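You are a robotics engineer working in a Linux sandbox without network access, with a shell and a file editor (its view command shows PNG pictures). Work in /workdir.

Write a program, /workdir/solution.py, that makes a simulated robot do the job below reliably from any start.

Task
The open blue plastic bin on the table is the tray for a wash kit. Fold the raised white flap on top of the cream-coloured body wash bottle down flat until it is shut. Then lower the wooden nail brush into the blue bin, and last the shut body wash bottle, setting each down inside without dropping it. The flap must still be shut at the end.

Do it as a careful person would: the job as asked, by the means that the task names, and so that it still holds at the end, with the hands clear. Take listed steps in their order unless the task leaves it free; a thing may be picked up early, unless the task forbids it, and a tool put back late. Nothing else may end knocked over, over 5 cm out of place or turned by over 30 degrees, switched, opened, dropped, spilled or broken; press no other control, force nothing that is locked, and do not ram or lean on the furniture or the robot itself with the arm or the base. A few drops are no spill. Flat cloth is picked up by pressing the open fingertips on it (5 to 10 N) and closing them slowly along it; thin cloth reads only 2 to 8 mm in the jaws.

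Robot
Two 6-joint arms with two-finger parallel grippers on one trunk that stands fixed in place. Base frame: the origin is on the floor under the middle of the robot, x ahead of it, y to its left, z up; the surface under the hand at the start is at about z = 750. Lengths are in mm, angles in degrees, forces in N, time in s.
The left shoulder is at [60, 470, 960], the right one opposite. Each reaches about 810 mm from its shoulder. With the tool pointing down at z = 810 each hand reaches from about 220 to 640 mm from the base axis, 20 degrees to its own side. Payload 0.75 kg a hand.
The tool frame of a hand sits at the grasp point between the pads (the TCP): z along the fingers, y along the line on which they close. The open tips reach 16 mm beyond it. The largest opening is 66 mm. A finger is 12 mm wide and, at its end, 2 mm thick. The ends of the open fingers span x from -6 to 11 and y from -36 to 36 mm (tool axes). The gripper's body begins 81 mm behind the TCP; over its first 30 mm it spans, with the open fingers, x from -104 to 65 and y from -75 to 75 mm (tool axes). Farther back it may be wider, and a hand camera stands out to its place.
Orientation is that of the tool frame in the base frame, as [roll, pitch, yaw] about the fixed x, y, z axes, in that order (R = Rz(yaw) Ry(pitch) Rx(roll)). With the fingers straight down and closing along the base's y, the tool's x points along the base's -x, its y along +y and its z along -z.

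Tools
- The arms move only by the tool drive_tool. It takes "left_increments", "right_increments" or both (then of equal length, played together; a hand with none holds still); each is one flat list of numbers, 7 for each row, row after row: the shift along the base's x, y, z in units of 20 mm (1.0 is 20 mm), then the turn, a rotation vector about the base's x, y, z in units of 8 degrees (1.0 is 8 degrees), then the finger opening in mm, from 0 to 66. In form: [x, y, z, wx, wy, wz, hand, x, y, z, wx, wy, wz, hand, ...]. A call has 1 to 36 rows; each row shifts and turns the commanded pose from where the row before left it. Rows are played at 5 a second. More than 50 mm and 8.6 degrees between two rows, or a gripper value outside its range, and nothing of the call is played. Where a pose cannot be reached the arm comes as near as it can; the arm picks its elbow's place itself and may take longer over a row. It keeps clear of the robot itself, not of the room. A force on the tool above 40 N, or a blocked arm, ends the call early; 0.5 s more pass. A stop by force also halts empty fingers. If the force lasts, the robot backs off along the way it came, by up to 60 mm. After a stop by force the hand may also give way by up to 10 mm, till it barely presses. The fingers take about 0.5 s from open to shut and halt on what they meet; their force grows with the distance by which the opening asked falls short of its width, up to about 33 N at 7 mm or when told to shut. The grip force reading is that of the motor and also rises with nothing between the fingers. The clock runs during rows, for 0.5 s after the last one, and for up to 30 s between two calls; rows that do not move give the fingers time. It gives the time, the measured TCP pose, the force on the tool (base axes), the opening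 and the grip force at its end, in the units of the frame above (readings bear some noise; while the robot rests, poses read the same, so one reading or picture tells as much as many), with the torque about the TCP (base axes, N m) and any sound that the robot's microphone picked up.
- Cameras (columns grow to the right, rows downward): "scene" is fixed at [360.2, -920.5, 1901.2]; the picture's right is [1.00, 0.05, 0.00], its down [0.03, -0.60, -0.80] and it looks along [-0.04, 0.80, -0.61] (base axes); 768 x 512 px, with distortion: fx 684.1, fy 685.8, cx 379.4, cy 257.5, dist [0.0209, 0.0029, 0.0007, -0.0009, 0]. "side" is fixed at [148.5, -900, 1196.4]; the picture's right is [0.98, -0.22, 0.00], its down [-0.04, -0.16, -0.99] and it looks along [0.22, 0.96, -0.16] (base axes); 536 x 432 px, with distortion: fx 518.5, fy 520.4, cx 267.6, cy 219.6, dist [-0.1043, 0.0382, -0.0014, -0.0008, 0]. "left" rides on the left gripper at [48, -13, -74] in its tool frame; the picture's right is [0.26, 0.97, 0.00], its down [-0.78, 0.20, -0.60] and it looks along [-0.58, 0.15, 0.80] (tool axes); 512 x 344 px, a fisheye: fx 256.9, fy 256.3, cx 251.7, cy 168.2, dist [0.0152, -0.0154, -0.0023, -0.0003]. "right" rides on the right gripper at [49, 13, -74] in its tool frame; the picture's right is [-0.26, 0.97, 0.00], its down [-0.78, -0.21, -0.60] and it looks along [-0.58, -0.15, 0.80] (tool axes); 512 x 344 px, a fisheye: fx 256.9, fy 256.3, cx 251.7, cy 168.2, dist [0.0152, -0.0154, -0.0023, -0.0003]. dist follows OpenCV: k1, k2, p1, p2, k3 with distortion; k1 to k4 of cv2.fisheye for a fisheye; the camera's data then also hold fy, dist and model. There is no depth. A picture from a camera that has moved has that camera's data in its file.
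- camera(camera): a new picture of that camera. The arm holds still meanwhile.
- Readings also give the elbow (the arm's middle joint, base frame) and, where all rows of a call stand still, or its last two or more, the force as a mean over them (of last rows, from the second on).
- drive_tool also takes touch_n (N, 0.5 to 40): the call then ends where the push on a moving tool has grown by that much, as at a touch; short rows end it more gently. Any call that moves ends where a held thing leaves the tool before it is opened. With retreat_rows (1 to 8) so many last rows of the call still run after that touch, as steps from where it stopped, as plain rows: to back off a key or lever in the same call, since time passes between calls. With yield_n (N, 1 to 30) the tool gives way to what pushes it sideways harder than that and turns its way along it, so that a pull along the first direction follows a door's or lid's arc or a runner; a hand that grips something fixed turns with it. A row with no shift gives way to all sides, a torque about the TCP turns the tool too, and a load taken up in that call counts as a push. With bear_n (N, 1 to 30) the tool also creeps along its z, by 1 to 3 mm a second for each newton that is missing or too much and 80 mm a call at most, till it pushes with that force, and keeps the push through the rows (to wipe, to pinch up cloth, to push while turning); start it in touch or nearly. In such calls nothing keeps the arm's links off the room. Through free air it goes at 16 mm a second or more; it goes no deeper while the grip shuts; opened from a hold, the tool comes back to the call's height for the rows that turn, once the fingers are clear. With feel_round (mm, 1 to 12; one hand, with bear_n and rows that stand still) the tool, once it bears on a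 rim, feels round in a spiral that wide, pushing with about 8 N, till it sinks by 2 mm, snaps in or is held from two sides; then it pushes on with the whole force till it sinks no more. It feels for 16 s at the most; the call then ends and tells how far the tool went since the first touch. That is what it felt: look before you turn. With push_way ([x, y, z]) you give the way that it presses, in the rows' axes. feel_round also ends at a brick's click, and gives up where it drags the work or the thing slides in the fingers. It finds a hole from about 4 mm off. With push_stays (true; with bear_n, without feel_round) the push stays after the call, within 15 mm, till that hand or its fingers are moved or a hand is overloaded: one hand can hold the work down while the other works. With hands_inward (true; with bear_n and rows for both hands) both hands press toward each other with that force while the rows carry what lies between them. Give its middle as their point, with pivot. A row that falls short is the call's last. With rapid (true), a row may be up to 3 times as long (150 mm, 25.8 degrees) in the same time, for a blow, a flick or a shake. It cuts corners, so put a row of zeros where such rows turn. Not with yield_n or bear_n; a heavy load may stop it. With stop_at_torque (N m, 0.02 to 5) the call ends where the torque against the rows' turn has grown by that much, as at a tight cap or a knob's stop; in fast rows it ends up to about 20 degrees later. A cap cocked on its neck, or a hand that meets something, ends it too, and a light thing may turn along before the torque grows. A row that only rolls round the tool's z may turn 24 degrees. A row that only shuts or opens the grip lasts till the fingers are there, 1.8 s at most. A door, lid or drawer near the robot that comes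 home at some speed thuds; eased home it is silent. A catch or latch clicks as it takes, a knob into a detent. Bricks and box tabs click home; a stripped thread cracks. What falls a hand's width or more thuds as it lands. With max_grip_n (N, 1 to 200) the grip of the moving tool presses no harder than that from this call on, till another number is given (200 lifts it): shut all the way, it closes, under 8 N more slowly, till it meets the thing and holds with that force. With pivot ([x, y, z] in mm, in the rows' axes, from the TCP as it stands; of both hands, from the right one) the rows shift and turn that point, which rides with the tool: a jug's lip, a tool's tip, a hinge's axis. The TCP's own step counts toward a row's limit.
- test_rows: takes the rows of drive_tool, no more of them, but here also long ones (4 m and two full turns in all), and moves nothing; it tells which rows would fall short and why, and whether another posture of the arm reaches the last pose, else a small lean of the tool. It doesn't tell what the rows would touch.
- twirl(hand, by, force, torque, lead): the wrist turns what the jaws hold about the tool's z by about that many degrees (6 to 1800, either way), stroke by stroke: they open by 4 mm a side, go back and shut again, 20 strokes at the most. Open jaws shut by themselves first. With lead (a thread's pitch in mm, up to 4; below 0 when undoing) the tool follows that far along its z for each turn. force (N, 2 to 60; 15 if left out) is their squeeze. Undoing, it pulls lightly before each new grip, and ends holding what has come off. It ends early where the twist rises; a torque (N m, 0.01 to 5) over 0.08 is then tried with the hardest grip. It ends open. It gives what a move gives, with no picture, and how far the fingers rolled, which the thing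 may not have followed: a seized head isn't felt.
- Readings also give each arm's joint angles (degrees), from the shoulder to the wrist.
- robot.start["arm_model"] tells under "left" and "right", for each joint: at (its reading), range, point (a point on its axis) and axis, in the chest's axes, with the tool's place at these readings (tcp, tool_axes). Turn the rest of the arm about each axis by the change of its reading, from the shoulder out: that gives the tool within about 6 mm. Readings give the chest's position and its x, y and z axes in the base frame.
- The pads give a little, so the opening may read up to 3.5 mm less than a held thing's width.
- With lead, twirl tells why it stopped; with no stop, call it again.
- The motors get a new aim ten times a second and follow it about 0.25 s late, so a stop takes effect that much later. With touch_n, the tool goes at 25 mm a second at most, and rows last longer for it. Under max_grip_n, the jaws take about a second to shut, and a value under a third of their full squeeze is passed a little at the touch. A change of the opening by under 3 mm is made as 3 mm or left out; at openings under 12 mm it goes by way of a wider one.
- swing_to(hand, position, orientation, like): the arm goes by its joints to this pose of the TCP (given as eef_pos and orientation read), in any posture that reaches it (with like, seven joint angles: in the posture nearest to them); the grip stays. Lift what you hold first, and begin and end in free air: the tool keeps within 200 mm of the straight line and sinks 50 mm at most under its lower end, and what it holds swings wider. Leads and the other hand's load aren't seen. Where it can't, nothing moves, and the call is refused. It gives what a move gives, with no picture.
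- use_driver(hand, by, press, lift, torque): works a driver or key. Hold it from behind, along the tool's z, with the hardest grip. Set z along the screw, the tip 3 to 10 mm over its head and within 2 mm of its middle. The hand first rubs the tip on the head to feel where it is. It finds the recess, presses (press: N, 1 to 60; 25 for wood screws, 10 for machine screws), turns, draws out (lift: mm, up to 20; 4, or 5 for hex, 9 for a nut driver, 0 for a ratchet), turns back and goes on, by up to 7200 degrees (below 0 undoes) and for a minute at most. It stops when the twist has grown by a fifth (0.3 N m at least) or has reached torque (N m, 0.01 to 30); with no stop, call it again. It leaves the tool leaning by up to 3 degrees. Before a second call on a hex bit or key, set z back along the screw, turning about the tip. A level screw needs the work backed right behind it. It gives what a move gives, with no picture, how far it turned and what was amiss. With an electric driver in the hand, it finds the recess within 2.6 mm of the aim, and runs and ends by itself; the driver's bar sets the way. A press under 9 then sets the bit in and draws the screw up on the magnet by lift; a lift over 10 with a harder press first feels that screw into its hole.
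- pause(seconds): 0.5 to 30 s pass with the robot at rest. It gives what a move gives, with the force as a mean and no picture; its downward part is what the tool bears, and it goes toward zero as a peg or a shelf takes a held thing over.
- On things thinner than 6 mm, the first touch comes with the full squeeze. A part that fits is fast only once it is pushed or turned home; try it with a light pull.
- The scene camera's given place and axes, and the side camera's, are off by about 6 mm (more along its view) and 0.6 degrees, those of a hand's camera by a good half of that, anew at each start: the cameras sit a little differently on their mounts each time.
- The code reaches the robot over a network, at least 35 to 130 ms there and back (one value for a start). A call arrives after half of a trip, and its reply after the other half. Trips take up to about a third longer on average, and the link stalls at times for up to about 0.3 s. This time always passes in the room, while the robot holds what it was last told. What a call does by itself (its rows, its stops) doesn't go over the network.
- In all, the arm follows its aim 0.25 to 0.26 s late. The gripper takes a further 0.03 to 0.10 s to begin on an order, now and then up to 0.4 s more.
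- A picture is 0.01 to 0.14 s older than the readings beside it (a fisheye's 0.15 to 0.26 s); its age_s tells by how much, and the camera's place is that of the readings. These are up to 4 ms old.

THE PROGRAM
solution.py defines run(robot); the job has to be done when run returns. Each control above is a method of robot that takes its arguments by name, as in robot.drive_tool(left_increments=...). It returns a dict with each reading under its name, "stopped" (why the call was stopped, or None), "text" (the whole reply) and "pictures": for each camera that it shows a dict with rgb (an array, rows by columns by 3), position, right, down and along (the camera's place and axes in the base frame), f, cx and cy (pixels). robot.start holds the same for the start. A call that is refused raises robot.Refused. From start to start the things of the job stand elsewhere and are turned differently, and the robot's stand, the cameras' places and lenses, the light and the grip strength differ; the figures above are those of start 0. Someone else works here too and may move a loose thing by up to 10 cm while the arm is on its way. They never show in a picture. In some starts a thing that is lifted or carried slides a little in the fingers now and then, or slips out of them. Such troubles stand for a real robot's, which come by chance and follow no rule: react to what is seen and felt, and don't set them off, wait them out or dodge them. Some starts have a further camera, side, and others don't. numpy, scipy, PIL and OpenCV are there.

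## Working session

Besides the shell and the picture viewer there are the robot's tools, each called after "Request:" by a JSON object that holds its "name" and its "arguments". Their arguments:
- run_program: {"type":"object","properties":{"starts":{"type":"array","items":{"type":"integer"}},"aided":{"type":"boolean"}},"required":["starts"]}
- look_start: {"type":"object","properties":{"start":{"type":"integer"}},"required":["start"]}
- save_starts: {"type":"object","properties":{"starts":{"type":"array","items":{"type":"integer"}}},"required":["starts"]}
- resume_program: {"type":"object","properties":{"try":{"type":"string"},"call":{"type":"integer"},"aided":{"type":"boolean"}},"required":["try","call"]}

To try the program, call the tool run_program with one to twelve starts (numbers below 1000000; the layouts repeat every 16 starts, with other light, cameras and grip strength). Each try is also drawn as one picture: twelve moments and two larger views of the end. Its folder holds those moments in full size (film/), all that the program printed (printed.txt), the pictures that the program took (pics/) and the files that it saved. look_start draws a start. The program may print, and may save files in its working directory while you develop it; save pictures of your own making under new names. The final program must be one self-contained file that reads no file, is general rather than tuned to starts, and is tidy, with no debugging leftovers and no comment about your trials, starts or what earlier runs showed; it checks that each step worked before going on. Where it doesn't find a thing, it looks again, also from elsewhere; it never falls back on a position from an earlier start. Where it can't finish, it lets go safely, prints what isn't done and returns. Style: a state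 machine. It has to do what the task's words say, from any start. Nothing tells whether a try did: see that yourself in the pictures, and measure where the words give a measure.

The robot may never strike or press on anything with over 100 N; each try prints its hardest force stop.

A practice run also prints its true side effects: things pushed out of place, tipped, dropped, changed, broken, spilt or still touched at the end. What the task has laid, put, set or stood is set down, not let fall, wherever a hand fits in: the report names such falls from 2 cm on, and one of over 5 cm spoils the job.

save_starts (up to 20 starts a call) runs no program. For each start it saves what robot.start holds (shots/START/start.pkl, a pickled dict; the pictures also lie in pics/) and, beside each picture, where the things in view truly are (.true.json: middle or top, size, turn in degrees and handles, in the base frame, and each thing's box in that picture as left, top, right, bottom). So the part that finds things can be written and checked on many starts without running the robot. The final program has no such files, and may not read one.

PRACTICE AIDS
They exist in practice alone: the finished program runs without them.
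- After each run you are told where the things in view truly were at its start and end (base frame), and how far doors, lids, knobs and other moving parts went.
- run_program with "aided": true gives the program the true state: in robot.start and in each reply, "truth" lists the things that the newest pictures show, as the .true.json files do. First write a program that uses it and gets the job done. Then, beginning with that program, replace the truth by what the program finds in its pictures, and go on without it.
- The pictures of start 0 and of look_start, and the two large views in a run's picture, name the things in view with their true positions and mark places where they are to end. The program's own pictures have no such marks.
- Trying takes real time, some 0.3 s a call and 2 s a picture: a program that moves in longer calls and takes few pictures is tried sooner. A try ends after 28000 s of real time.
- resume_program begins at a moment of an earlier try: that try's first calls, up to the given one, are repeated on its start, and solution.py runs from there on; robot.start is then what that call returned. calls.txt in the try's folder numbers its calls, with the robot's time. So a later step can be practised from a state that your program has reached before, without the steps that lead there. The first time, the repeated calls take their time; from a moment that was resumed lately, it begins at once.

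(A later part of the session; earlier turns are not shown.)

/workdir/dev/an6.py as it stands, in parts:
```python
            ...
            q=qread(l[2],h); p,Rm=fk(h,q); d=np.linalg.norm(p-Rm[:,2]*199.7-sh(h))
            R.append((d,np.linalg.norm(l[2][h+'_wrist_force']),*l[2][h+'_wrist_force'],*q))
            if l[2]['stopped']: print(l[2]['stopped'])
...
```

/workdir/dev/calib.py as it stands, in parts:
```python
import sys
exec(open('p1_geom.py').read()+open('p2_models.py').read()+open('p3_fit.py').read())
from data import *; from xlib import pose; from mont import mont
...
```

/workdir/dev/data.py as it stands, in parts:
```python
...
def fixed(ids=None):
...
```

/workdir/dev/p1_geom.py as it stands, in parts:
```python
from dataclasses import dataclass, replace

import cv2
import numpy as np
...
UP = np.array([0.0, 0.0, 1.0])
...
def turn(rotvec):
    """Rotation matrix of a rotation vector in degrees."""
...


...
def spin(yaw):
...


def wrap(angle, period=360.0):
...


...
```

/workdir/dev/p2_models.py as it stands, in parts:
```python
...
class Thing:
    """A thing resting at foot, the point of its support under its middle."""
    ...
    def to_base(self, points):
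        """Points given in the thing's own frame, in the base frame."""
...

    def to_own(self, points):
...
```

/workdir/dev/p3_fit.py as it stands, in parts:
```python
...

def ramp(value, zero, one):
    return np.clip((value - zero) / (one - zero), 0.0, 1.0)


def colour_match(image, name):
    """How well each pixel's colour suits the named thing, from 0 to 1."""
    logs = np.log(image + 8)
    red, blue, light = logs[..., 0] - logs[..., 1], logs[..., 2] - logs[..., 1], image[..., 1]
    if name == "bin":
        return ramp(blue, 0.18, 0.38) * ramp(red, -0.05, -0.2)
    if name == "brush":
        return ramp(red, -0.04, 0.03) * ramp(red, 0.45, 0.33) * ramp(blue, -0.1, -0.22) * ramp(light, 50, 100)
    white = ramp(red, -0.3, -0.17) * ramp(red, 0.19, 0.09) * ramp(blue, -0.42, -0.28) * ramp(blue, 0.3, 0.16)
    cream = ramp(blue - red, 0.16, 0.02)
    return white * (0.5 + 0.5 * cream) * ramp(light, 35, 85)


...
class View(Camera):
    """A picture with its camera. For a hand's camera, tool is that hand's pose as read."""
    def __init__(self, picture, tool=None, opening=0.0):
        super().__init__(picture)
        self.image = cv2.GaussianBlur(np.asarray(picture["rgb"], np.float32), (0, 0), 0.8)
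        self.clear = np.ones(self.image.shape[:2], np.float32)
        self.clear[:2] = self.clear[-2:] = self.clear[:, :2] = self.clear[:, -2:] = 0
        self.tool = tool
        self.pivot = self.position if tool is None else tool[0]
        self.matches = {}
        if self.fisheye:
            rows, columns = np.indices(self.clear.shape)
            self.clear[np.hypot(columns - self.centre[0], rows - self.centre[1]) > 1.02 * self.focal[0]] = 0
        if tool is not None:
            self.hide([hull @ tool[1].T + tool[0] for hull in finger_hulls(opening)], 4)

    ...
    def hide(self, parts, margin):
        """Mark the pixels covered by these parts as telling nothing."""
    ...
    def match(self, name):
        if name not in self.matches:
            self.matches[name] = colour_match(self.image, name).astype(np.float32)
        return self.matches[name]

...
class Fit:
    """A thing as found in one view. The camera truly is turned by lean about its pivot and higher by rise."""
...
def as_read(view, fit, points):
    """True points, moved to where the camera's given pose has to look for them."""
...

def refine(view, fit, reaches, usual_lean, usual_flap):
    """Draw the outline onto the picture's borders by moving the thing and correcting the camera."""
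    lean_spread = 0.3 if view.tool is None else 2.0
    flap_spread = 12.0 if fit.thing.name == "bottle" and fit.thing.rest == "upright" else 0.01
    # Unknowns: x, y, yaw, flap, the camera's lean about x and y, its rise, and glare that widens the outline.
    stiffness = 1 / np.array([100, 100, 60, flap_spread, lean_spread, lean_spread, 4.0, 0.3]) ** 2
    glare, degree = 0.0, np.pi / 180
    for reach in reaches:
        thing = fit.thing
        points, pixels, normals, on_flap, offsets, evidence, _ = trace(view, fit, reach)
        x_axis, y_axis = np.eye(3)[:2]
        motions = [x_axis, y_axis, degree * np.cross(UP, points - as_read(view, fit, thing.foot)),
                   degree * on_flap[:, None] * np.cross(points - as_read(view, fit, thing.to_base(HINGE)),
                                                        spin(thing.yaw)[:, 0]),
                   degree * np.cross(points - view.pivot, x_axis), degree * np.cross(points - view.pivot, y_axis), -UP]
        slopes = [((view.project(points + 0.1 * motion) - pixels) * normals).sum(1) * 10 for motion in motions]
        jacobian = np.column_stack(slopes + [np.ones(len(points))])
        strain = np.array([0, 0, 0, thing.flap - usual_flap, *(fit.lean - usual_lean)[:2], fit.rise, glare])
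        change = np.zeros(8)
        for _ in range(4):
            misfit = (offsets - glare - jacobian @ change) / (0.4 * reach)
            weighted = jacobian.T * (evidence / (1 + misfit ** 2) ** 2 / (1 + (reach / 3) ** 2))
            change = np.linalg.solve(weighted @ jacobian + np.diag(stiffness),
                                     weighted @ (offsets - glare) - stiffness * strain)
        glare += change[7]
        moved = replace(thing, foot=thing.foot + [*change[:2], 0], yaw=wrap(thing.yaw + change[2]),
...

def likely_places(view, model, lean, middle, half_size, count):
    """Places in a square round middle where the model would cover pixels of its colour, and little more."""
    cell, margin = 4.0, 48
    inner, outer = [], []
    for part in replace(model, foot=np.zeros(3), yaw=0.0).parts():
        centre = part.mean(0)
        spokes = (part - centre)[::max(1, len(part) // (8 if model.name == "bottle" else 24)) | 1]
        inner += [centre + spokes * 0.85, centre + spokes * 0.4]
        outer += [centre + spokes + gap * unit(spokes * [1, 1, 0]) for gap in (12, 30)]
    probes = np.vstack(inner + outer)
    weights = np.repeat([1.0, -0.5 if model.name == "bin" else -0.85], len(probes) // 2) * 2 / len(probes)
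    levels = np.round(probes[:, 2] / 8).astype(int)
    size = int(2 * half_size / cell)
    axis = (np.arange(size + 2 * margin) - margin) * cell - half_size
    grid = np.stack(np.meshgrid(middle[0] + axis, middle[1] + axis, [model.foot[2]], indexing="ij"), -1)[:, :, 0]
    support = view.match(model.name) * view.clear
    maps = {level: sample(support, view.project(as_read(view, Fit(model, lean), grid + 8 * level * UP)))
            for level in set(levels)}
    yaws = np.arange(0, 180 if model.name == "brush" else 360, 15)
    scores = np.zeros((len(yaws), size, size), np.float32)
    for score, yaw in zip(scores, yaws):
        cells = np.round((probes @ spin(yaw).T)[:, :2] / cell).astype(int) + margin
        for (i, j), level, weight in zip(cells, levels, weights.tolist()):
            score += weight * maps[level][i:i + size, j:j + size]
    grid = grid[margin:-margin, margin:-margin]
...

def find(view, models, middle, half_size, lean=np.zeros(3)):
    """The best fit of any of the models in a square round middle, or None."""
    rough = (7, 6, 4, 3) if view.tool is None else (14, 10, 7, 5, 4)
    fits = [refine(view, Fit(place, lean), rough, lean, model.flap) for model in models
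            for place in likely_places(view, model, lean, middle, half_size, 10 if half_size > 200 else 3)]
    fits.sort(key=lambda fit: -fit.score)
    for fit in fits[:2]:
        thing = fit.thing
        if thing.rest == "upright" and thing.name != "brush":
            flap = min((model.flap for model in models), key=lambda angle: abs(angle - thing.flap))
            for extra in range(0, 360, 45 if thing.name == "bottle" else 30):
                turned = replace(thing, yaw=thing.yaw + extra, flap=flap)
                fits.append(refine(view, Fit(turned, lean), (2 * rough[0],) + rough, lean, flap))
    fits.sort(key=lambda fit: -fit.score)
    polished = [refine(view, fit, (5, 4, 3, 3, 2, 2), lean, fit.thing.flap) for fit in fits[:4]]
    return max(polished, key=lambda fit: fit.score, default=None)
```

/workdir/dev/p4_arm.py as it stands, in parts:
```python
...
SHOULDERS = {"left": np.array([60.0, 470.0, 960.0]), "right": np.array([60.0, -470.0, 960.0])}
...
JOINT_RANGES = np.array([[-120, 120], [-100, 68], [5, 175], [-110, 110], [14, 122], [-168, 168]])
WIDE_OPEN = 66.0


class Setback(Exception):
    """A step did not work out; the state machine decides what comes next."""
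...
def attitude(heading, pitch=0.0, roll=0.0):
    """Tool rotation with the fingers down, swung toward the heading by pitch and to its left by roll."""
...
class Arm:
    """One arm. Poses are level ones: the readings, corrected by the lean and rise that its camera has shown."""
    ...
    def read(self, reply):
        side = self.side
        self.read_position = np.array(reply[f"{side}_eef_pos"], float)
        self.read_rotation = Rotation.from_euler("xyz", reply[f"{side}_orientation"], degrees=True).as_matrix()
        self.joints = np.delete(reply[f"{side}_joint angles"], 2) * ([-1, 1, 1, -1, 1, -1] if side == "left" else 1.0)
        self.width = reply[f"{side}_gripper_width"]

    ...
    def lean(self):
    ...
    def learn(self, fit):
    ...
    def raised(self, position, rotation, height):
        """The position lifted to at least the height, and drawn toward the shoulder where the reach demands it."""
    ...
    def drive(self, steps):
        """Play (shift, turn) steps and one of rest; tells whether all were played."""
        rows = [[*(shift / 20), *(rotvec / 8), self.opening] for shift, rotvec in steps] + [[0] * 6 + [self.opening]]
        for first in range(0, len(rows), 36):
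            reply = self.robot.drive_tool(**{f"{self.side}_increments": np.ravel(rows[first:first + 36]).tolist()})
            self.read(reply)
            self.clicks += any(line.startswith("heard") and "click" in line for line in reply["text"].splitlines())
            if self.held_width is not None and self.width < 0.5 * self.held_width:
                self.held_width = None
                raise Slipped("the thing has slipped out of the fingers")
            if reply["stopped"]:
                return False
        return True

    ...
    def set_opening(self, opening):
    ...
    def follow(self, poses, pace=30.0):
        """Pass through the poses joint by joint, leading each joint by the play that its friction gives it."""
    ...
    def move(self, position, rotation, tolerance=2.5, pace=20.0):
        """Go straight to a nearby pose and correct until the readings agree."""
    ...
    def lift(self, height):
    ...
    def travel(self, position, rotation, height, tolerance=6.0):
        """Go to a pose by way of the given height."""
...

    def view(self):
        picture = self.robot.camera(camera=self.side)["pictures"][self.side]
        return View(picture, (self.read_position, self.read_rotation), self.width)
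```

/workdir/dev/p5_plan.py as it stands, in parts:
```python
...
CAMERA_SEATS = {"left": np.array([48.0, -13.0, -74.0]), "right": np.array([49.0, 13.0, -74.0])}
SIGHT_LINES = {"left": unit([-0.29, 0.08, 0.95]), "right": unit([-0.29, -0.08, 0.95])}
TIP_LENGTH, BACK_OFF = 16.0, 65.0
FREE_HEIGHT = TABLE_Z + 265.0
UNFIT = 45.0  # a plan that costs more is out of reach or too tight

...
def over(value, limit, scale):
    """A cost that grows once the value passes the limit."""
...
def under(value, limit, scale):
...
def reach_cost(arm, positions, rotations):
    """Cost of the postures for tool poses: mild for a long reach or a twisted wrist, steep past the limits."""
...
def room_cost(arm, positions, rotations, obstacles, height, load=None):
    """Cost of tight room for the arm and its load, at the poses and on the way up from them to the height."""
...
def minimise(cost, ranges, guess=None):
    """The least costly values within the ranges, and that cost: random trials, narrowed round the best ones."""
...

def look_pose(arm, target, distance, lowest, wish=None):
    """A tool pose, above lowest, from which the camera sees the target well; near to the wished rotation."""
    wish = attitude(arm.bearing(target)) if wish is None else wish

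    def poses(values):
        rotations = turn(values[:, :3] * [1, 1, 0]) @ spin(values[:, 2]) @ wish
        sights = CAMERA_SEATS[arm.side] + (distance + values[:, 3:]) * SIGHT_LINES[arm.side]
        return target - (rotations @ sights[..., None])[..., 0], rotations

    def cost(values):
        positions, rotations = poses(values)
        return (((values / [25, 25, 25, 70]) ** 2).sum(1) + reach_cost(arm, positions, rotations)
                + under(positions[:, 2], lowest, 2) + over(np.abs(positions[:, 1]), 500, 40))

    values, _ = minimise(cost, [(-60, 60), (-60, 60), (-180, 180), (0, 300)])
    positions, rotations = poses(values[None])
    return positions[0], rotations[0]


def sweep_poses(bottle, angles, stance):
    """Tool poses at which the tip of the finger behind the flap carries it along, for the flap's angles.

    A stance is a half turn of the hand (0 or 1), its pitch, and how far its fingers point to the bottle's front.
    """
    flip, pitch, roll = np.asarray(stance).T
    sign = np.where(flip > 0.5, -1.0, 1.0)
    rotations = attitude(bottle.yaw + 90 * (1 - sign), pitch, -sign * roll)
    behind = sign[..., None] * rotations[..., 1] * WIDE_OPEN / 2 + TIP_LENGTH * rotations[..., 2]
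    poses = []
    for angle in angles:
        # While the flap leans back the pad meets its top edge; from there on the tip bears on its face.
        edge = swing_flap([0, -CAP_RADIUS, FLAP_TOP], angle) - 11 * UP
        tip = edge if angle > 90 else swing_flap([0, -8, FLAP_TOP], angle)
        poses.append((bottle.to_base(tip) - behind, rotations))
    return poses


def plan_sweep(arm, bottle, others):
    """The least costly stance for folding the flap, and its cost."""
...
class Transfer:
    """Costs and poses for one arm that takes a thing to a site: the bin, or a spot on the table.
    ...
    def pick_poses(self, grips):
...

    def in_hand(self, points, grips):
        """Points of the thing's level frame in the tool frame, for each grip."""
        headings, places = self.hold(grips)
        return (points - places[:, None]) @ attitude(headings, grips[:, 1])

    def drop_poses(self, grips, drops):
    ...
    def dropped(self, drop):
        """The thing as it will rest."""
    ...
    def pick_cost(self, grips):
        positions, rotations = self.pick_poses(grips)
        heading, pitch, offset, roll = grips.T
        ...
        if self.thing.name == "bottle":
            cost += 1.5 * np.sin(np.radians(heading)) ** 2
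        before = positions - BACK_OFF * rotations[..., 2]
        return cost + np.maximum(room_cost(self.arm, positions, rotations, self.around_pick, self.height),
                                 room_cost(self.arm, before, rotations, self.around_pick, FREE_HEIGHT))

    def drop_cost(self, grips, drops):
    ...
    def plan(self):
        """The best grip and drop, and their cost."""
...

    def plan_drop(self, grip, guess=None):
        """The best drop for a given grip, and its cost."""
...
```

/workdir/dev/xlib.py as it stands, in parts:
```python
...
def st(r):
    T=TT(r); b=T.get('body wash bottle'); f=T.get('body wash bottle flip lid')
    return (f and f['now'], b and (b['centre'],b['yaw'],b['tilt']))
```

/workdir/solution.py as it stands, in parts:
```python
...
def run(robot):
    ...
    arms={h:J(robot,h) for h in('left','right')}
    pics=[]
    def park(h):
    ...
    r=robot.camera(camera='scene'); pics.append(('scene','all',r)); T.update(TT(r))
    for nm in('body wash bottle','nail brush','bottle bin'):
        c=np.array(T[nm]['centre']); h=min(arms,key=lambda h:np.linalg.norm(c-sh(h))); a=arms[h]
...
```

```bash
cd /workdir/dev; python3 - <<'E'
from data import *
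import numpy as np
P=np.array([[*s['left_eef_pos'],*s['right_eef_pos'],*s['left_orientation'],*s['right_orientation']] for n,p,T,s in fixed() if 'scene' in n]); np.set_printoptions(suppress=True,precision=0,linewidth=200)
print(P[:16]); print(abs(P).min(0),abs(P).max(0))
s=open('p3_fit.py').read()
s=s.replace('''def colour_match(image, name):
    """How well each pixel's colour suits the named thing, from 0 to 1."""
    logs = np.log(image + 8)
    red, blue, light = logs[..., 0] - logs[..., 1], logs[..., 2] - logs[..., 1], image[..., 1]
''','''def tints(image):
    """How red and how blue each pixel is beside its green."""
    logs = np.log(image + 8)
    return logs[..., ::2] - logs[..., 1:2]


def colour_match(image, cast, name):
    """How well each pixel's colour suits the named thing, from 0 to 1."""
    (red, blue), light = np.moveaxis(tints(image) - cast, -1, 0), image[..., 1]
''')
s=s.replace("colour_match(self.image, name)","colour_match(self.image, self.cast, name)")
s=s.replace('''        self.matches = {}
''','''        self.matches = {}
        # A view of the whole room is about grey on average, which tells the camera's colour cast.
        self.cast = 0.7 * (np.median(tints(self.image), axis=(0, 1)) - [-0.09, 0.04]) if tool is None else np.zeros(2)
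''')
s=s.replace('''def refine(view, fit, reaches, usual_lean, usual_flap):
    """Draw the outline onto the picture's borders by moving the thing and correcting the camera."""
    lean_spread''','''def refine(view, fit, reaches, usual=None):
    """Draw the outline onto the picture's borders by moving the thing and correcting the camera.

    The flap and the camera's corrections are held loosely to those of the usual fit, or of the first guess.
    """
    usual = usual or fit
    lean_spread''')
s=s.replace("thing.flap - usual_flap, *(fit.lean - usual_lean)[:2], fit.rise, glare])","thing.flap - usual.thing.flap, *(fit.lean - usual.lean)[:2],\n                           fit.rise - usual.rise, glare])")
s=s.replace("def likely_places(view, model, lean, middle, half_size, count):","def likely_places(view, guess, middle, half_size, count):")
s=s.replace('''"""Places in a square round middle where the model would cover pixels of its colour, and little more."""
    cell, margin = 4.0, 48''','''"""Places in a square round middle where the guessed thing would cover pixels of its colour, and little more."""
    model, cell, margin = guess.thing, 4.0, 48''')
s=s.replace("as_read(view, Fit(model, lean), grid","as_read(view, guess, grid")
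s=s[:s.index("def find(")]+'''def find(view, models, middle, half_size, lean=np.zeros(3), rise=0.0):
    """Fits of the models in a square round middle, best first, each at another place."""
    rough = (7, 6, 4, 3) if view.tool is None else (14, 10, 7, 5, 4)
    fits = [refine(view, Fit(place, lean, rise), rough) for model in models
            for place in likely_places(view, Fit(model, lean, rise), middle, half_size, 10 if half_size > 200 else 3)]
    for thing in [fit.thing for fit in best_apart(fits)[:2]]:
        if thing.rest == "upright" and thing.name != "brush":
            for flap in {model.flap for model in models}:
                for extra in range(0, 360 if flap or thing.name == "bin" else 180, 45 if thing.name == "bottle" else 30):
                    turned = replace(thing, yaw=thing.yaw + extra, flap=flap)
                    fits.append(refine(view, Fit(turned, lean, rise), (2 * rough[0],) + rough))
    fits.sort(key=lambda fit: -fit.score)
    return best_apart([refine(view, fit, FINE, Fit(fit.thing, lean, rise)) for fit in fits[:4] + best_apart(fits)[1:3]])


def best_apart(fits):
    """The fits, best first, without those that a better one stands close to."""
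    kept = []
    for fit in sorted(fits, key=lambda fit: -fit.score):
        if all(np.linalg.norm(fit.thing.foot - other.thing.foot) > 50 for other in kept):
            kept.append(fit)
    return kept


def track(view, thing, lean, rise):
    """The fit of a thing that is thought to be about where it was."""
    return refine(view, Fit(thing, lean, rise), (20, 14, 10, 7) + FINE)
'''
s=s.replace('''def ramp(value''','''FINE = (5, 4, 3, 3, 2, 2)  # how many pixels from the outline borders are sought, step by step


def ramp(value''',1)
open('p3_fit.py','w').write(s)
s=open('p1_geom.py').read()
s=s.replace("from dataclasses import dataclass, replace\n","from dataclasses import dataclass, replace\nfrom enum import Enum, auto\n")
open('p1_geom.py','w').write(s)
s=open('p5_plan.py').read()
old=s[s.index("def look_pose"):s.index("def sweep_poses")]
new='''def look_pose(arm, target, distance, lowest, wish, give=25.0):
    """A tool pose, above lowest, from which the camera sees the target well, turned little from the wished rotation."""

    def poses(values):
        rotations = turn(values[:, :3] * [1, 1, 0] * give / 25) @ spin(values[:, 2]) @ wish
        sights = CAMERA_SEATS[arm.side] + (distance + values[:, 3:4]) * SIGHT_LINES[arm.side]
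        sights[:, :2] += values[:, 4:]
        return target - (rotations @ sights[..., None])[..., 0], rotations

    def cost(values):
        positions, rotations = poses(values)
        return (((values / [25, 25, 25, 70, 20, 35]) ** 2).sum(1) + reach_cost(arm, positions, rotations)
                + under(positions[:, 2], lowest, 2) + over(np.abs(positions[:, 1]), 500, 40))

    values, least = minimise(cost, [(-60, 60), (-60, 60), (-180, 180), (0, 300), (-90, 60), (-120, 120)])
    if least > UNFIT:
        raise Setback("there is no place to look from")
    positions, rotations = poses(values[None])
    return positions[0], rotations[0]


'''
s=s.replace(old,new)
s=s.replace('''        before = positions - BACK_OFF * rotations[..., 2]
        return cost + np.maximum(room_cost(self.arm, positions, rotations, self.around_pick, self.height),
                                 room_cost(self.arm, before, rotations, self.around_pick, FREE_HEIGHT))
''','''        return cost + np.maximum(room_cost(self.arm, positions, rotations, self.around_pick, self.height),
                                 room_cost(self.arm, *self.approach_poses(grips), self.around_pick, FREE_HEIGHT))
''')
s=s.replace('''    def in_hand(self''','''    def approach_poses(self, grips):
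        """Poses short of the grips from which the camera has the whole thing in view."""
        positions, rotations = self.pick_poses(grips)
        return positions - BACK_OFF * rotations[..., 2] + (grips[:, 2:3] + 6) * rotations[..., 0], rotations

    def in_hand(self''')
open('p5_plan.py','w').write(s)
E
cat > p6_job.py <<'E'


# ---------------------------------------------------------------- the job

RAISED_FLAP, NEARLY_FLAT = 110.0, 22.0
# Height of the point to look at, and the camera's distance from it.
LOOK_AT = {"bottle": (130.0, 235.0), "brush": (25.0, 300.0), "bin": (70.0, 350.0)}
SURE, PLAUSIBLE = 0.45, 0.22  # scores of a fit
MOST_SETBACKS = 14


class State(Enum):
    DECIDE = auto()
    SEARCH = auto()
    FOLD = auto()
    PRESS = auto()
    PICK = auto()
    PLACE = auto()
    INSPECT = auto()
    RECOVER = auto()
    END = auto()


def one(poses):
    """The first of many poses."""
    return poses[0][0], poses[1][0]


class Job:
    """The state machine. Each state's method does one step, checks it, and returns the next state."""

    def __init__(self, robot):
        self.robot = robot
        self.arms = [Arm(robot, side) for side in SHOULDERS]
        self.homes = {arm: (arm.position, arm.rotation) for arm in self.arms}
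        self.arm = None
        self.room_views = [View(picture) for name, picture in robot.start["pictures"].items() if name not in SHOULDERS]
        self.things, self.lost = {}, {}
        self.latched = self.inspected = False
        self.target = self.transfer = self.grip = self.drop = None
        self.setbacks = 0

    def run(self):
        steps = {State.DECIDE: self.decide, State.SEARCH: self.search, State.FOLD: self.fold, State.PRESS: self.press,
                 State.PICK: self.pick, State.PLACE: self.place, State.INSPECT: self.inspect, State.RECOVER: self.recover}
        state = State.DECIDE
        while state is not State.END:
            try:
                state = steps[state]()
            except (Setback, self.robot.Refused) as trouble:
                print(f"{state.name.lower()}: {trouble}")
                if isinstance(trouble, Slipped):
                    self.forget(self.target, self.arm.position)
                self.setbacks += 1
                state = State.RECOVER if self.setbacks <= MOST_SETBACKS + 2 else State.END
        self.report()

    def report(self):
        undone = [] if self.latched else ["the flap is not known to be shut"]
        undone += [f"the {name} is not in the bin" for name in ("brush", "bottle") if not self.stowed(name)]
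        print("Not done: " + "; ".join(undone) if undone else "The flap is shut, and brush and bottle are in the bin.")

    # ---- what is known

    def others(self, name):
        return [thing for thing in self.things.values() if thing.name != name]

    def inside_bin(self, point):
        tray = self.things.get("bin")
        return tray is not None and (np.abs(tray.to_own(point)[:2]) < [BIN_HALF_WIDTH - 8, BIN_HALF_LENGTH - 8]).all()

    def stowed(self, name):
        return name in self.things and self.inside_bin(self.things[name].foot)

    def forget(self, name, near=None):
        """Mark a thing as lost, to be sought first near its last place or the given one."""
        if name in self.things:
            thing = self.things.pop(name)
            self.lost[name] = thing if near is None else replace(thing, foot=np.array([*near[:2], TABLE_Z]))

    def models(self, name):
        """The ways in which the named thing may be found."""
        model = self.things.get(name) or self.lost.get(name) or Thing(name, TABLE_Z * UP, flap=RAISED_FLAP)
        if name != "bottle":
            return [replace(model, flap=0.0)]
        return [replace(model, flap=flap) for flap in ((0.0, RAISED_FLAP) if model.flap < 100 else (RAISED_FLAP,))]

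    def note(self, fit):
        """Take over a fit from the working hand's camera; tells how far the thing is from where it was thought."""
        thing, known = fit.thing, self.things.get(fit.thing.name) or self.lost.get(fit.thing.name)
        alike_both_ways = thing.name == "brush" or thing.name == "bottle" and thing.flap < 40
        if known and alike_both_ways:
            thing = replace(thing, yaw=known.yaw + wrap(thing.yaw - known.yaw, 180))
        if thing.name == "bin" and known:
            for inner in filter(self.stowed, ("brush", "bottle")):
                content = self.things[inner]
                self.things[inner] = replace(content, foot=thing.to_base(known.to_own(content.foot)),
                                             yaw=content.yaw + thing.yaw - known.yaw)
        if thing.name == "bottle" and thing.flap > NEARLY_FLAT:
            self.latched = False
        self.things[thing.name] = thing
        self.arm.learn(fit)
        return np.linalg.norm(thing.foot - known.foot) if known else np.inf

    # ---- looking

    def use(self, arm):
        """Make this the working arm, once the other one is out of the way."""
        if arm is not self.arm:
            self.go_home()
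        self.arm = arm

    def go_home(self):
        if self.arm:
            self.arm.travel(*self.homes[self.arm], FREE_HEIGHT, tolerance=40.0)
            self.arm = None

    def sight(self, name, middle, half_size=140):
        """The best fit of the named thing in a new picture of the working hand's camera."""
        arm = self.arm
        view = arm.view()
        if arm.held_width:
            parts = replace(self.transfer.thing, foot=np.zeros(3), yaw=0.0).parts()
            view.hide([self.transfer.in_hand(part, self.grip[None])[0] @ arm.read_rotation.T + arm.read_position
                       for part in parts], 10)
        fits = find(view, self.models(name), middle, half_size, arm.lean, arm.rise)[:1]
        if name in self.things:
            known = self.things[name]
            flaps = {known.flap} | ({0.0, 35.0, 70.0} if name == "bottle" and known.flap < 100 else set())
            tracked = [track(view, replace(known, flap=flap), arm.lean, arm.rise) for flap in flaps]
            fits = [replace(fit, score=fit.score - 0.03) for fit in fits] + tracked
        return max(fits, key=lambda fit: fit.score, default=None)

    def look_from_afar(self, name, foot, wish, lowest=FREE_HEIGHT, give=25.0):
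        """Look at where the thing should be, from new angles until it shows well; tells whether it did."""
        height, distance = LOOK_AT[name]
        for attempt, swing in enumerate((0, 50, -50)):
            pose = look_pose(self.arm, foot + height * UP, distance + 30 * attempt, lowest, spin(swing) @ wish, give)
            self.arm.travel(*pose, lowest, tolerance=15.0)
            fit = self.sight(name, foot)
            if fit and fit.score > SURE and fit.shown > (0.35 if self.arm.held_width else 0.6):
                self.note(fit)
                return True
            if fit and fit.score > PLAUSIBLE:
                foot = fit.thing.foot
            elif attempt or name not in self.things:
                break
        return False

    def revisit(self, name, wish, lowest=FREE_HEIGHT, give=25.0):
        if not self.look_from_afar(name, self.things[name].foot, wish, lowest, give):
            self.forget(name)
            raise Setback(f"the {name} is not where it was")

    def look_closely(self, name):
        """Look from where the hand is; tells how far the thing is from where it was thought."""
        fit = self.sight(name, self.things[name].foot)
        if not fit or fit.score < SURE - 0.1:
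            raise Setback(f"the {name} does not show from close by")
        return self.note(fit)

    def line_up(self, name, pose_for):
        """Go to a pose near the thing, and follow it until a picture shows it where it was thought."""
        for _ in range(4):
            position, rotation = pose_for(self.things[name])
            if np.linalg.norm((position - self.arm.position)[:2]) < 25 and self.arm.position[2] < position[2] + 40:
                self.arm.move(position, rotation)
            else:
                self.arm.travel(position, rotation, FREE_HEIGHT, tolerance=4.0)
            shift = self.look_closely(name)
            if shift < 4:
                return
            if shift > 25:
                raise Setback(f"the {name} has moved")
        raise Setback(f"the {name} does not keep its place")

    def leads(self, name):
        """Places where the named thing may be: near its last one, then as the cameras suggest."""
        if name in self.lost:
            yield self.lost[name].foot
        if self.setbacks or name in self.lost:
            self.go_home()
            self.room_views = [View(self.robot.camera(camera=camera)["pictures"][camera])
                               for camera in self.robot.start["pictures"] if camera not in SHOULDERS]
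        fits = [fit for view in self.room_views for fit in find(view, self.models(name), (450, 0), 700)]
        yield from (fit.thing.foot for fit in best_apart(fits)[:3] if fit.score > PLAUSIBLE)
        for arm in self.arms:
            for inward, pitch in ((45, 0), (45, 25), (75, 15), (10, 0), (10, 25)):
                self.use(arm)
                bearing = -np.sign(arm.shoulder[1]) * inward
                arm.travel(arm.shoulder + spin(bearing) @ [330, 0, 150], attitude(bearing, pitch), FREE_HEIGHT, 20.0)
                fit = self.sight(name, (450, 0), 700)
                if fit and fit.score > PLAUSIBLE:
                    yield fit.thing.foot

    # ---- states

    def decide(self):
        if self.setbacks > MOST_SETBACKS:
            self.go_home()
            return State.END
        self.target = next((name for name in ("bin", "brush", "bottle") if name not in self.things), None)
        if self.target:
            return State.SEARCH
        if self.things["bottle"].flap > NEARLY_FLAT:
            return State.FOLD
        if not self.latched:
            return State.PRESS
        self.target = next((name for name in ("brush", "bottle") if not self.stowed(name)), None)
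        if self.target:
            return State.PICK
        if not self.inspected:
            return State.INSPECT
        self.go_home()
        return State.END

    def search(self):
        for foot in self.leads(self.target):
            self.use(min(self.arms, key=lambda arm: arm.distance(foot) - 60 * (arm is self.arm)))
            if self.look_from_afar(self.target, foot, attitude(self.arm.bearing(foot))):
                return State.DECIDE
        self.setbacks += 4
        raise Setback(f"the {self.target} is not found")

    def take_stance(self):
        """Choose the arm and its stance for work on the flap."""
        plans = {arm: plan_sweep(arm, self.things["bottle"], self.others("bottle")) for arm in self.arms}
        arm = min(plans, key=lambda arm: plans[arm][1] - (arm is self.arm))
        if plans[arm][1] > UNFIT:
            raise Setback("the flap is out of reach")
        self.use(arm)
        return arm, plans[arm][0]

    def fold(self):
        """Carry the flap over with one open finger, along the arc of its hinge, so that the bottle stays put."""
        arm, stance = self.take_stance()
        self.revisit("bottle", sweep_poses(self.things["bottle"], [90], stance)[0][1])

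        def above_start(bottle):
            position, rotation = sweep_poses(bottle, [bottle.flap + 25], stance)[0]
            return arm.raised(position, rotation, bottle.foot[2] + 248), rotation

        self.line_up("bottle", above_start)
        bottle = self.things["bottle"]
        start, *arc = sweep_poses(bottle, np.linspace(bottle.flap + 25, 12, int(bottle.flap / 16) + 3), stance)
        arm.move(*start)
        for pose in arc:
            arm.follow([pose], 8.0)
        arm.lift(bottle.foot[2] + 245)
        self.things["bottle"] = replace(bottle, flap=10.0)
        self.look_closely("bottle")
        if self.things["bottle"].flap > NEARLY_FLAT:
            raise Setback("the flap is still up")
        return State.PRESS

    def press(self):
        """Press the front of the flap down with the shut fingertips until it clicks."""
        arm, stance = self.take_stance()

        def above_flap(bottle, height=45):
            rotation = sweep_poses(bottle, [0], stance)[0][1]
            position = bottle.to_base([0, -11, FLAP_TOP]) - TIP_LENGTH * rotation[:, 2]
            return arm.raised(position, rotation, position[2] + height), rotation

        self.line_up("bottle", above_flap)
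        arm.set_opening(0.0)
        arm.move(*above_flap(self.things["bottle"], 14), tolerance=2.0)
        clicks = arm.clicks
        pushed = arm.press_down(32.0, 42.0, lambda: arm.clicks > clicks)
        arm.shift((pushed + 20) * UP)
        arm.lift(self.things["bottle"].foot[2] + 245)
        arm.set_opening(WIDE_OPEN)
        self.latched = arm.clicks > clicks
        self.look_closely("bottle")
        if not self.latched:
            raise Setback("the flap has not clicked shut")
        return State.DECIDE

    def plan_transfer(self):
        thing, others, tray = self.things[self.target], self.others(self.target), self.things["bin"]
        plans = {transfer: transfer.plan() for transfer in (Transfer(arm, thing, others, tray) for arm in self.arms)}
        self.transfer = min(plans, key=lambda transfer: plans[transfer][2])
        self.grip, self.drop, cost = plans[self.transfer]
        if cost > UNFIT:
            raise Setback(f"no way to bring the {self.target} to the bin")

    def pick(self):
        name = self.target
        self.plan_transfer()
        self.use(self.transfer.arm)
        self.revisit(name, one(self.transfer.pick_poses(self.grip[None]))[1])
        self.plan_transfer()
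        arm, transfer, grips = self.arm, self.transfer, self.grip[None]
        if transfer.arm is not arm:
            raise Setback(f"the {name} now suits the other arm")

        def approach(thing):
            transfer.thing = thing
            return one(transfer.approach_poses(grips))

        self.line_up(name, approach)
        transfer.thing = self.things[name]
        position, rotation = one(transfer.pick_poses(grips))
        arm.move(position - 22 * rotation[:, 2], rotation)
        arm.move(position, rotation)
        self.sight(name, transfer.thing.foot)
        arm.set_opening(0.0)
        if not 28 < arm.width < 48:
            raise Setback(f"the fingers have missed the {name}")
        arm.held_width = arm.width
        arm.lift(transfer.height)
        return State.PLACE

    def place(self):
        arm, name, grips = self.arm, self.target, self.grip[None]
        rotation = one(self.transfer.drop_poses(grips, self.drop[None]))[1]
        self.revisit("bin", rotation, self.transfer.height, 25.0 if name == "brush" else 2.0)
        self.transfer = Transfer(arm, self.transfer.thing, self.others(name), self.things["bin"])
        self.drop, cost = self.transfer.plan_drop(self.grip, self.drop)
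        if cost > UNFIT:
            raise Setback(f"there is no room for the {name}")
        self.set_down(self.transfer, self.drop)
        return State.DECIDE

    def set_down(self, transfer, drop):
        """Lower the held thing until its support is felt, let go, draw back and see that it rests there."""
        arm, name = self.arm, self.target
        position, rotation = one(transfer.drop_poses(self.grip[None], drop[None]))
        arm.travel(arm.raised(position, rotation, position[2] + 45), rotation, transfer.height, tolerance=4.0)
        arm.move(arm.raised(position, rotation, position[2] + 22), rotation, tolerance=3.0)
        pushed = arm.press_down(42.0, 5.0)
        if pushed < 5:
            raise Setback(f"nothing bears the {name}")
        arm.shift(pushed * UP)
        arm.set_opening(min(arm.width + 20, WIDE_OPEN))
        self.things[name] = transfer.dropped(drop)
        self.inspected = False
        arm.lift(arm.position[2] + 60)
        arm.set_opening(WIDE_OPEN) if name == "bottle" else None
        self.look_closely(name)
        arm.lift(FREE_HEIGHT)
        arm.set_opening(WIDE_OPEN)

    def inspect(self):
        """See that the bottle stands in the bin with its flap down."""
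        wish = self.arm.rotation
        self.revisit("bin", wish)
        self.revisit("bottle", wish)
        self.inspected = True
        return State.DECIDE

    def recover(self):
        """Set back what the hand still holds, and bring it up into free air with open fingers."""
        arm = self.arm
        if arm:
            if arm.held_width:
                thing = self.transfer.thing
                self.set_down(Transfer(arm, thing, self.others(thing.name), thing), np.array([0, 0, 0, self.grip[3], 0]))
            if arm.width > 10:
                arm.set_opening(min(arm.width + 20, WIDE_OPEN))
            arm.lift(FREE_HEIGHT)
            arm.set_opening(WIDE_OPEN)
        return State.DECIDE


def run(robot):
    Job(robot).run()
E
python3 - <<'E'
s=open('/workdir/dev/p4_arm.py').read()
s=s.replace('''    def view(self):''','''    def press_down(self, farthest, hardest, done=lambda: False):
        """Go down in small steps until the command is hardest mm past what stops the hand; tells how far past it is."""
        start, lead = self.position, 0.0
        while lead < hardest and start[2] - self.position[2] < farthest and not done():
            before = self.position
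            drift = (start - before) * [0.5, 0.5, 0]
            played = self.shift(drift - 4 * UP)
            sunk = before[2] - self.position[2]
            lead = 0.0 if sunk > 3.2 and lead < 5 else max(lead + 4 - sunk, 0.0)
            if not played:
                break
        return lead

    def view(self):''')
open('/workdir/dev/p4_arm.py','w').write(s)
E
cat > dbg.py <<'E'

# ======== development hooks
import pickle as _pk, time as _tm, traceback as _tb
np.set_printoptions(suppress=True,precision=1,linewidth=220)
_NM={'bin':'bottle bin','brush':'nail brush','bottle':'body wash bottle'}
class _R:
    def __init__(s,r): s.r=r; s.start=r.start; s.Refused=r.Refused; s.T={t['name']:t for t in r.start.get('truth',[])}; s.n=0; s.t=0; s.log=open('log.txt','w'); s.pics=[]; s.last=None
    def p(s,*a): print(*a,file=s.log,flush=True)
    def _t(s,r):
        s.n+=1; s.t=r.get('time',s.t)
        for t in r.get('truth',[]):
            o=s.T.get(t['name'])
            if o and t['name'] in _NM.values() and s.job and not(s.job.arm and s.job.arm.held_width and _NM[s.job.target]==t['name']):
                d=np.linalg.norm(np.subtract(t['centre'],o['centre']))
                if d>2.5 or abs(t['tilt']-o['tilt'])>1: s.p('      !! moved',t['name'],o['centre'],'->',t['centre'],'yaw',o['yaw'],t['yaw'],'tilt',t['tilt'])
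            s.T[t['name']]=t
    def drive_tool(s,**k):
        r=s.r.drive_tool(**k); s._t(r); h='left' if 'left_increments' in k else 'right'; rows=np.reshape(k[h+'_increments'],(-1,7))
        ex=[l for l in r['text'].split('\n') if not l.startswith(('time','left','right','chest'))]
        a=s.job.arm; f=s.T.get('body wash bottle flip lid',{}).get('now'); tr=''
        if a and a.held_width and _NM[s.job.target] in s.T:
            t=s.T[_NM[s.job.target]]; tr=f"held {np.array(t['centre'])-r[h+'_eef_pos']} tilt {t['tilt']} z {t['foot_top_z'][0]}"
        s.p(f"      .{s.n} t{s.t:.0f} {h[0]} n{len(rows)} d{rows[:,:3].sum(0)*20} at",np.array(r[h+'_eef_pos']),'F',np.array(r[h+'_wrist_force']).round(),'w',r[h+'_gripper_width'],'flap',f,tr,*(['STOP',r['stopped']] if r['stopped'] else []),*ex)
        return r
    def camera(s,**k):
        r=s.r.camera(**k); s._t(r); s.last=r['pictures'][k['camera']]; return r
def _wrap(cls,name,fn):
    old=getattr(cls,name); setattr(cls,name,lambda s,*a,**k:fn(old,s,*a,**k))
def _sight(old,s,name,*a,**k):
    f=old(s,name,*a,**k); R=s.robot; t=R.T.get(_NM[name]); arm=s.arm
    R.pics.append(dict(pic=R.last,tool=(arm.read_position,arm.read_rotation),width=arm.width,name=name,lean=arm.lean,rise=arm.rise,known=s.things.get(name) and vars(s.things[name]),truth=dict(R.T),fit=f and {**vars(f),'thing':vars(f.thing)},held=arm.held_width and s.target,call=R.n,side=arm.side))
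    if f: R.p(f"   see#{len(R.pics)-1} {name} z{arm.position[2]:.0f} s{f.score:.2f} sh{f.shown:.2f} {f.thing.rest}",f.thing.foot,f'yaw {f.thing.yaw:.0f} flap {f.thing.flap:.0f} lean',f.lean[:2],f'rise {f.rise:.1f}',*(['err',f.thing.foot[:2]-t['centre'][:2],f"{wrap(f.thing.yaw-t['yaw'],360 if name=='bin' else 180):.1f}"] if t else []))
    else: R.p(f'   see#{len(R.pics)-1}',name,'NONE')
    return f
_wrap(Job,'sight',_sight)
def _state(n):
    def f(old,s,*a,**k):
        s.robot.p(f'{n.upper()} {s.target} call {s.robot.n} t {s.robot.t:.0f}')
        try: return old(s,*a,**k)
        except Exception as e: s.robot.p('  ** SETBACK',repr(e)); raise
    _wrap(Job,n,f)
for _n in 'search fold press pick place inspect recover set_down'.split(): _state(_n)
def _pl(old,s,*a,**k):
    r=old(s,*a,**k); s.arm.robot.p('   plan',s.arm.side,s.site.name,*[np.round(x,1) for x in r]); return r
_wrap(Transfer,'plan',_pl); _wrap(Transfer,'plan_drop',_pl)
def _st(old,s):
    r=old(s); s.robot.p('   stance',r[0].side,r[1]); return r
_wrap(Job,'take_stance',_st)
def run(robot):
    R=_R(robot); R.job=None; t0=_tm.time()
    try: R.job=Job(R); R.job.run()
    except Exception: R.p(_tb.format_exc()); print(_tb.format_exc())
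    R.p('END',R.t,R.n,'real',round(_tm.time()-t0)); _pk.dump(R.pics,open('pics.pkl','wb'))
E
cat > build.py <<'E'
import glob,sys
s=''.join(open(f).read() for f in sorted(glob.glob('/workdir/dev/p[0-6]_*.py')))
if len(sys.argv)>1: s+=open('/workdir/dev/dbg.py').read()
open('/workdir/solution.py','w').write(s)
compile(s,'solution.py','exec'); print(len(s.splitlines()),'lines')
E
python3 build.py dbg
```

```text
[[ 348.  476. 1149.  396. -470. 1037. -180.   -0. -180.  180.   -1.  180.]
 [ 302.  331. 1131.  396. -469. 1037.  180.   -0.  180.  180.   -1.  180.]
 [ 280.   75. 1070.  358. -298. 1073.  179.   -0.  180. -180.   -0. -180.]
 [ 383.  309. 1096.  396. -471. 1037.  180.   -0.  180. -180.   -0.  180.]
 [ 309.  283. 1164.  289.  -29. 1070.  180.   -0.  180. -179.   -0.  180.]
 [ 294.  364. 1165.  396. -469. 1036.  180.   -0.  180.  180.   -1.  180.]
 [ 374.  403. 1098.  396. -471. 1037.  180.   -1.  180. -180.   -0. -180.]
 [ 325.  399. 1096.  396. -470. 1037.  180.   -0.  180.  180.   -0. -180.]
 [ 302.  437. 1157.  396. -471. 1037.  180.   -0.  180. -180.   -0. -180.]
 [ 275.   93. 1071.  396. -470. 1068.  179.   -0.  180. -180.   -1. -180.]
 [ 287.  305. 1152.  396. -470. 1037.  180.   -0.  180.  180.   -0.  180.]
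 [ 384.  426. 1095.  396. -469. 1036. -180.   -0.  180.  180.   -1. -180.]
 [ 285.   54. 1071.  334. -252. 1095.  179.   -0.  180. -180.   -0. -180.]
 [ 299.  294. 1123.  290.  -20. 1070.  180.   -0.  180. -179.   -0. -180.]
 [ 330.  333. 1099.  396. -470. 1036.  180.   -0.  180. -180.   -0.  180.]
 [ 270.  366. 1106.  396. -471. 1036.  180.   -0. -180. -180.   -1. -180.]]
[ 267.   26. 1070.  276.    7. 1036.  179.    0.  180.  179.    0.  180.] [ 411.  476. 1179.  402.  471. 1142.  180.    1.  180.  180.    1.  180.]
1354 lines
```

```bash
cd /workdir/dev; python3 - <<'E'
s=open('p6_job.py').read()
s=s.replace('''        self.homes = {arm: (arm.position, arm.rotation) for arm in self.arms}
''','')
old=s[s.index("    def use(self, arm):"):s.index("    def sight(")]
new='''    def use(self, arm):
        """Make this the working arm, once the other one is out of the way. With None, both arms make way."""
        for other in self.arms:
            if other is not arm:
                other.park()
        self.arm = arm

'''
s=s.replace(old,new).replace("self.go_home()","self.use(None)")
open('p6_job.py','w').write(s)
s=open('p4_arm.py').read()
s=s.replace('''    def press_down(''','''    def park(self):
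        home = self.shoulder * [1, 0.85, 1] + [220, 0, 160]
        if np.linalg.norm(self.position - home) > 50:
            self.travel(home, attitude(0), FREE_HEIGHT, tolerance=40.0)

    def press_down(''')
s=s.replace("WIDE_OPEN = 66.0\n","WIDE_OPEN = 66.0\nFREE_HEIGHT = TABLE_Z + 265.0  # from here up the empty hand passes over everything\n")
open('p4_arm.py','w').write(s)
s=open('p5_plan.py').read()
s=s.replace("FREE_HEIGHT = TABLE_Z + 265.0\n","")
open('p5_plan.py','w').write(s)
E
python3 build.py dbg
```

```text
1354 lines
```

Request:
{"name": "run_program", "arguments": {"starts": [3], "aided": true}}

```text
start 3: the program ran to its end; ended at 630 s after 394 calls; force stops 0; side effects: none; picture: runs/009_start3/film.png
truly, at the start (base frame, mm): body wash bottle flip lid middle [357.0, 91.0, 944.0], turned to 110.0 degrees (shut 0.0, open 150.0); nail brush middle [520.0, 76.0, 767.0], turned 172.0 degrees; bottle bin middle [462.0, 305.0, 812.0], turned 172.0 degrees; body wash bottle middle [378.0, 70.0, 838.0], turned 45.0 degrees; kitchen scale tare button middle [454.0, -515.0, 769.0], slid to -0.0 (shut 0.0, open 2.0); bottle cap middle [500.0, -280.0, 831.0], turned -85.0 degrees; kitchen scale middle [540.0, -460.0, 759.0], turned -90.0 degrees; medium travel bottle middle [500.0, -280.0, 793.0], turned -85.0 degrees; bottle cap middle [590.0, -285.0, 831.0], turned -95.0 degrees; medium travel bottle middle [590.0, -285.0, 793.0], turned -95.0 degrees; white spray button middle [599.0, 496.0, 859.0], slid to -0.0 (shut 0.0, open 5.0); spray hood middle [599.0, 496.0, 856.0], turned -25.0 degrees; mixing cup middle [685.0, -395.0, 800.0], turned 0.0 degrees; spray top middle [599.0, 496.0, 803.0], turned -25.0 degrees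; blue spray button middle [661.0, 486.0, 874.0], slid to -0.0 (shut 0.0, open 5.0); spray top middle [661.0, 486.0, 811.0], turned 20.0 degrees
truly, at the end (base frame, mm): body wash bottle flip lid middle [460.0, 281.0, 934.0], turned to -0.0 degrees (shut 0.0, open 150.0); nail brush middle [462.0, 342.0, 771.0], turned 15.0 degrees; bottle bin middle [462.0, 305.0, 812.0], turned 172.0 degrees; body wash bottle middle [460.0, 281.0, 842.0], turned 156.0 degrees; bottle cap middle [500.0, -280.0, 831.0], turned -85.0 degrees; kitchen scale tare button middle [454.0, -515.0, 769.0], slid to -0.0 (shut 0.0, open 2.0); medium travel bottle middle [500.0, -280.0, 793.0], turned -85.0 degrees; white spray button middle [599.0, 496.0, 859.0], slid to -0.0 (shut 0.0, open 5.0); spray hood middle [599.0, 496.0, 856.0], turned -25.0 degrees; bottle cap middle [590.0, -285.0, 831.0], turned -95.0 degrees; spray top middle [599.0, 496.0, 803.0], turned -25.0 degrees
truly, parts that move: body wash bottle flip lid turns from 0 (shut) to 150 (open) degrees: 110 at the start, -0 to 110 on the way, -0 at the end; kitchen scale tare button slides from 0 (shut) to 2 (open) mm: -0 at the start, -0 to -0 on the way, -0 at the end; white spray button slides from 0 (shut) to 5 (open) mm: -0 at the start, -0 to -0 on the way, -0 at the end; blue spray button slides from 0 (shut) to 5 (open) mm: -0 at the start, -0 to -0 on the way, -0 at the end; soap pump slides from 0 (shut) to 11 (open) mm: -0 at the start, -0 to -0 on the way, -0 at the end; pump swivel turns from 0 (shut) to 360 (open) degrees: 0 at the start, 0 to 0 on the way, 0 at the end
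place: the bin is not where it was
place: the bin is not where it was
place: the bin is not where it was
place: the bin is not where it was
place: the bin is not where it was
place: the bin is not where it was
The flap is shut, and brush and bottle are in the bin.
```

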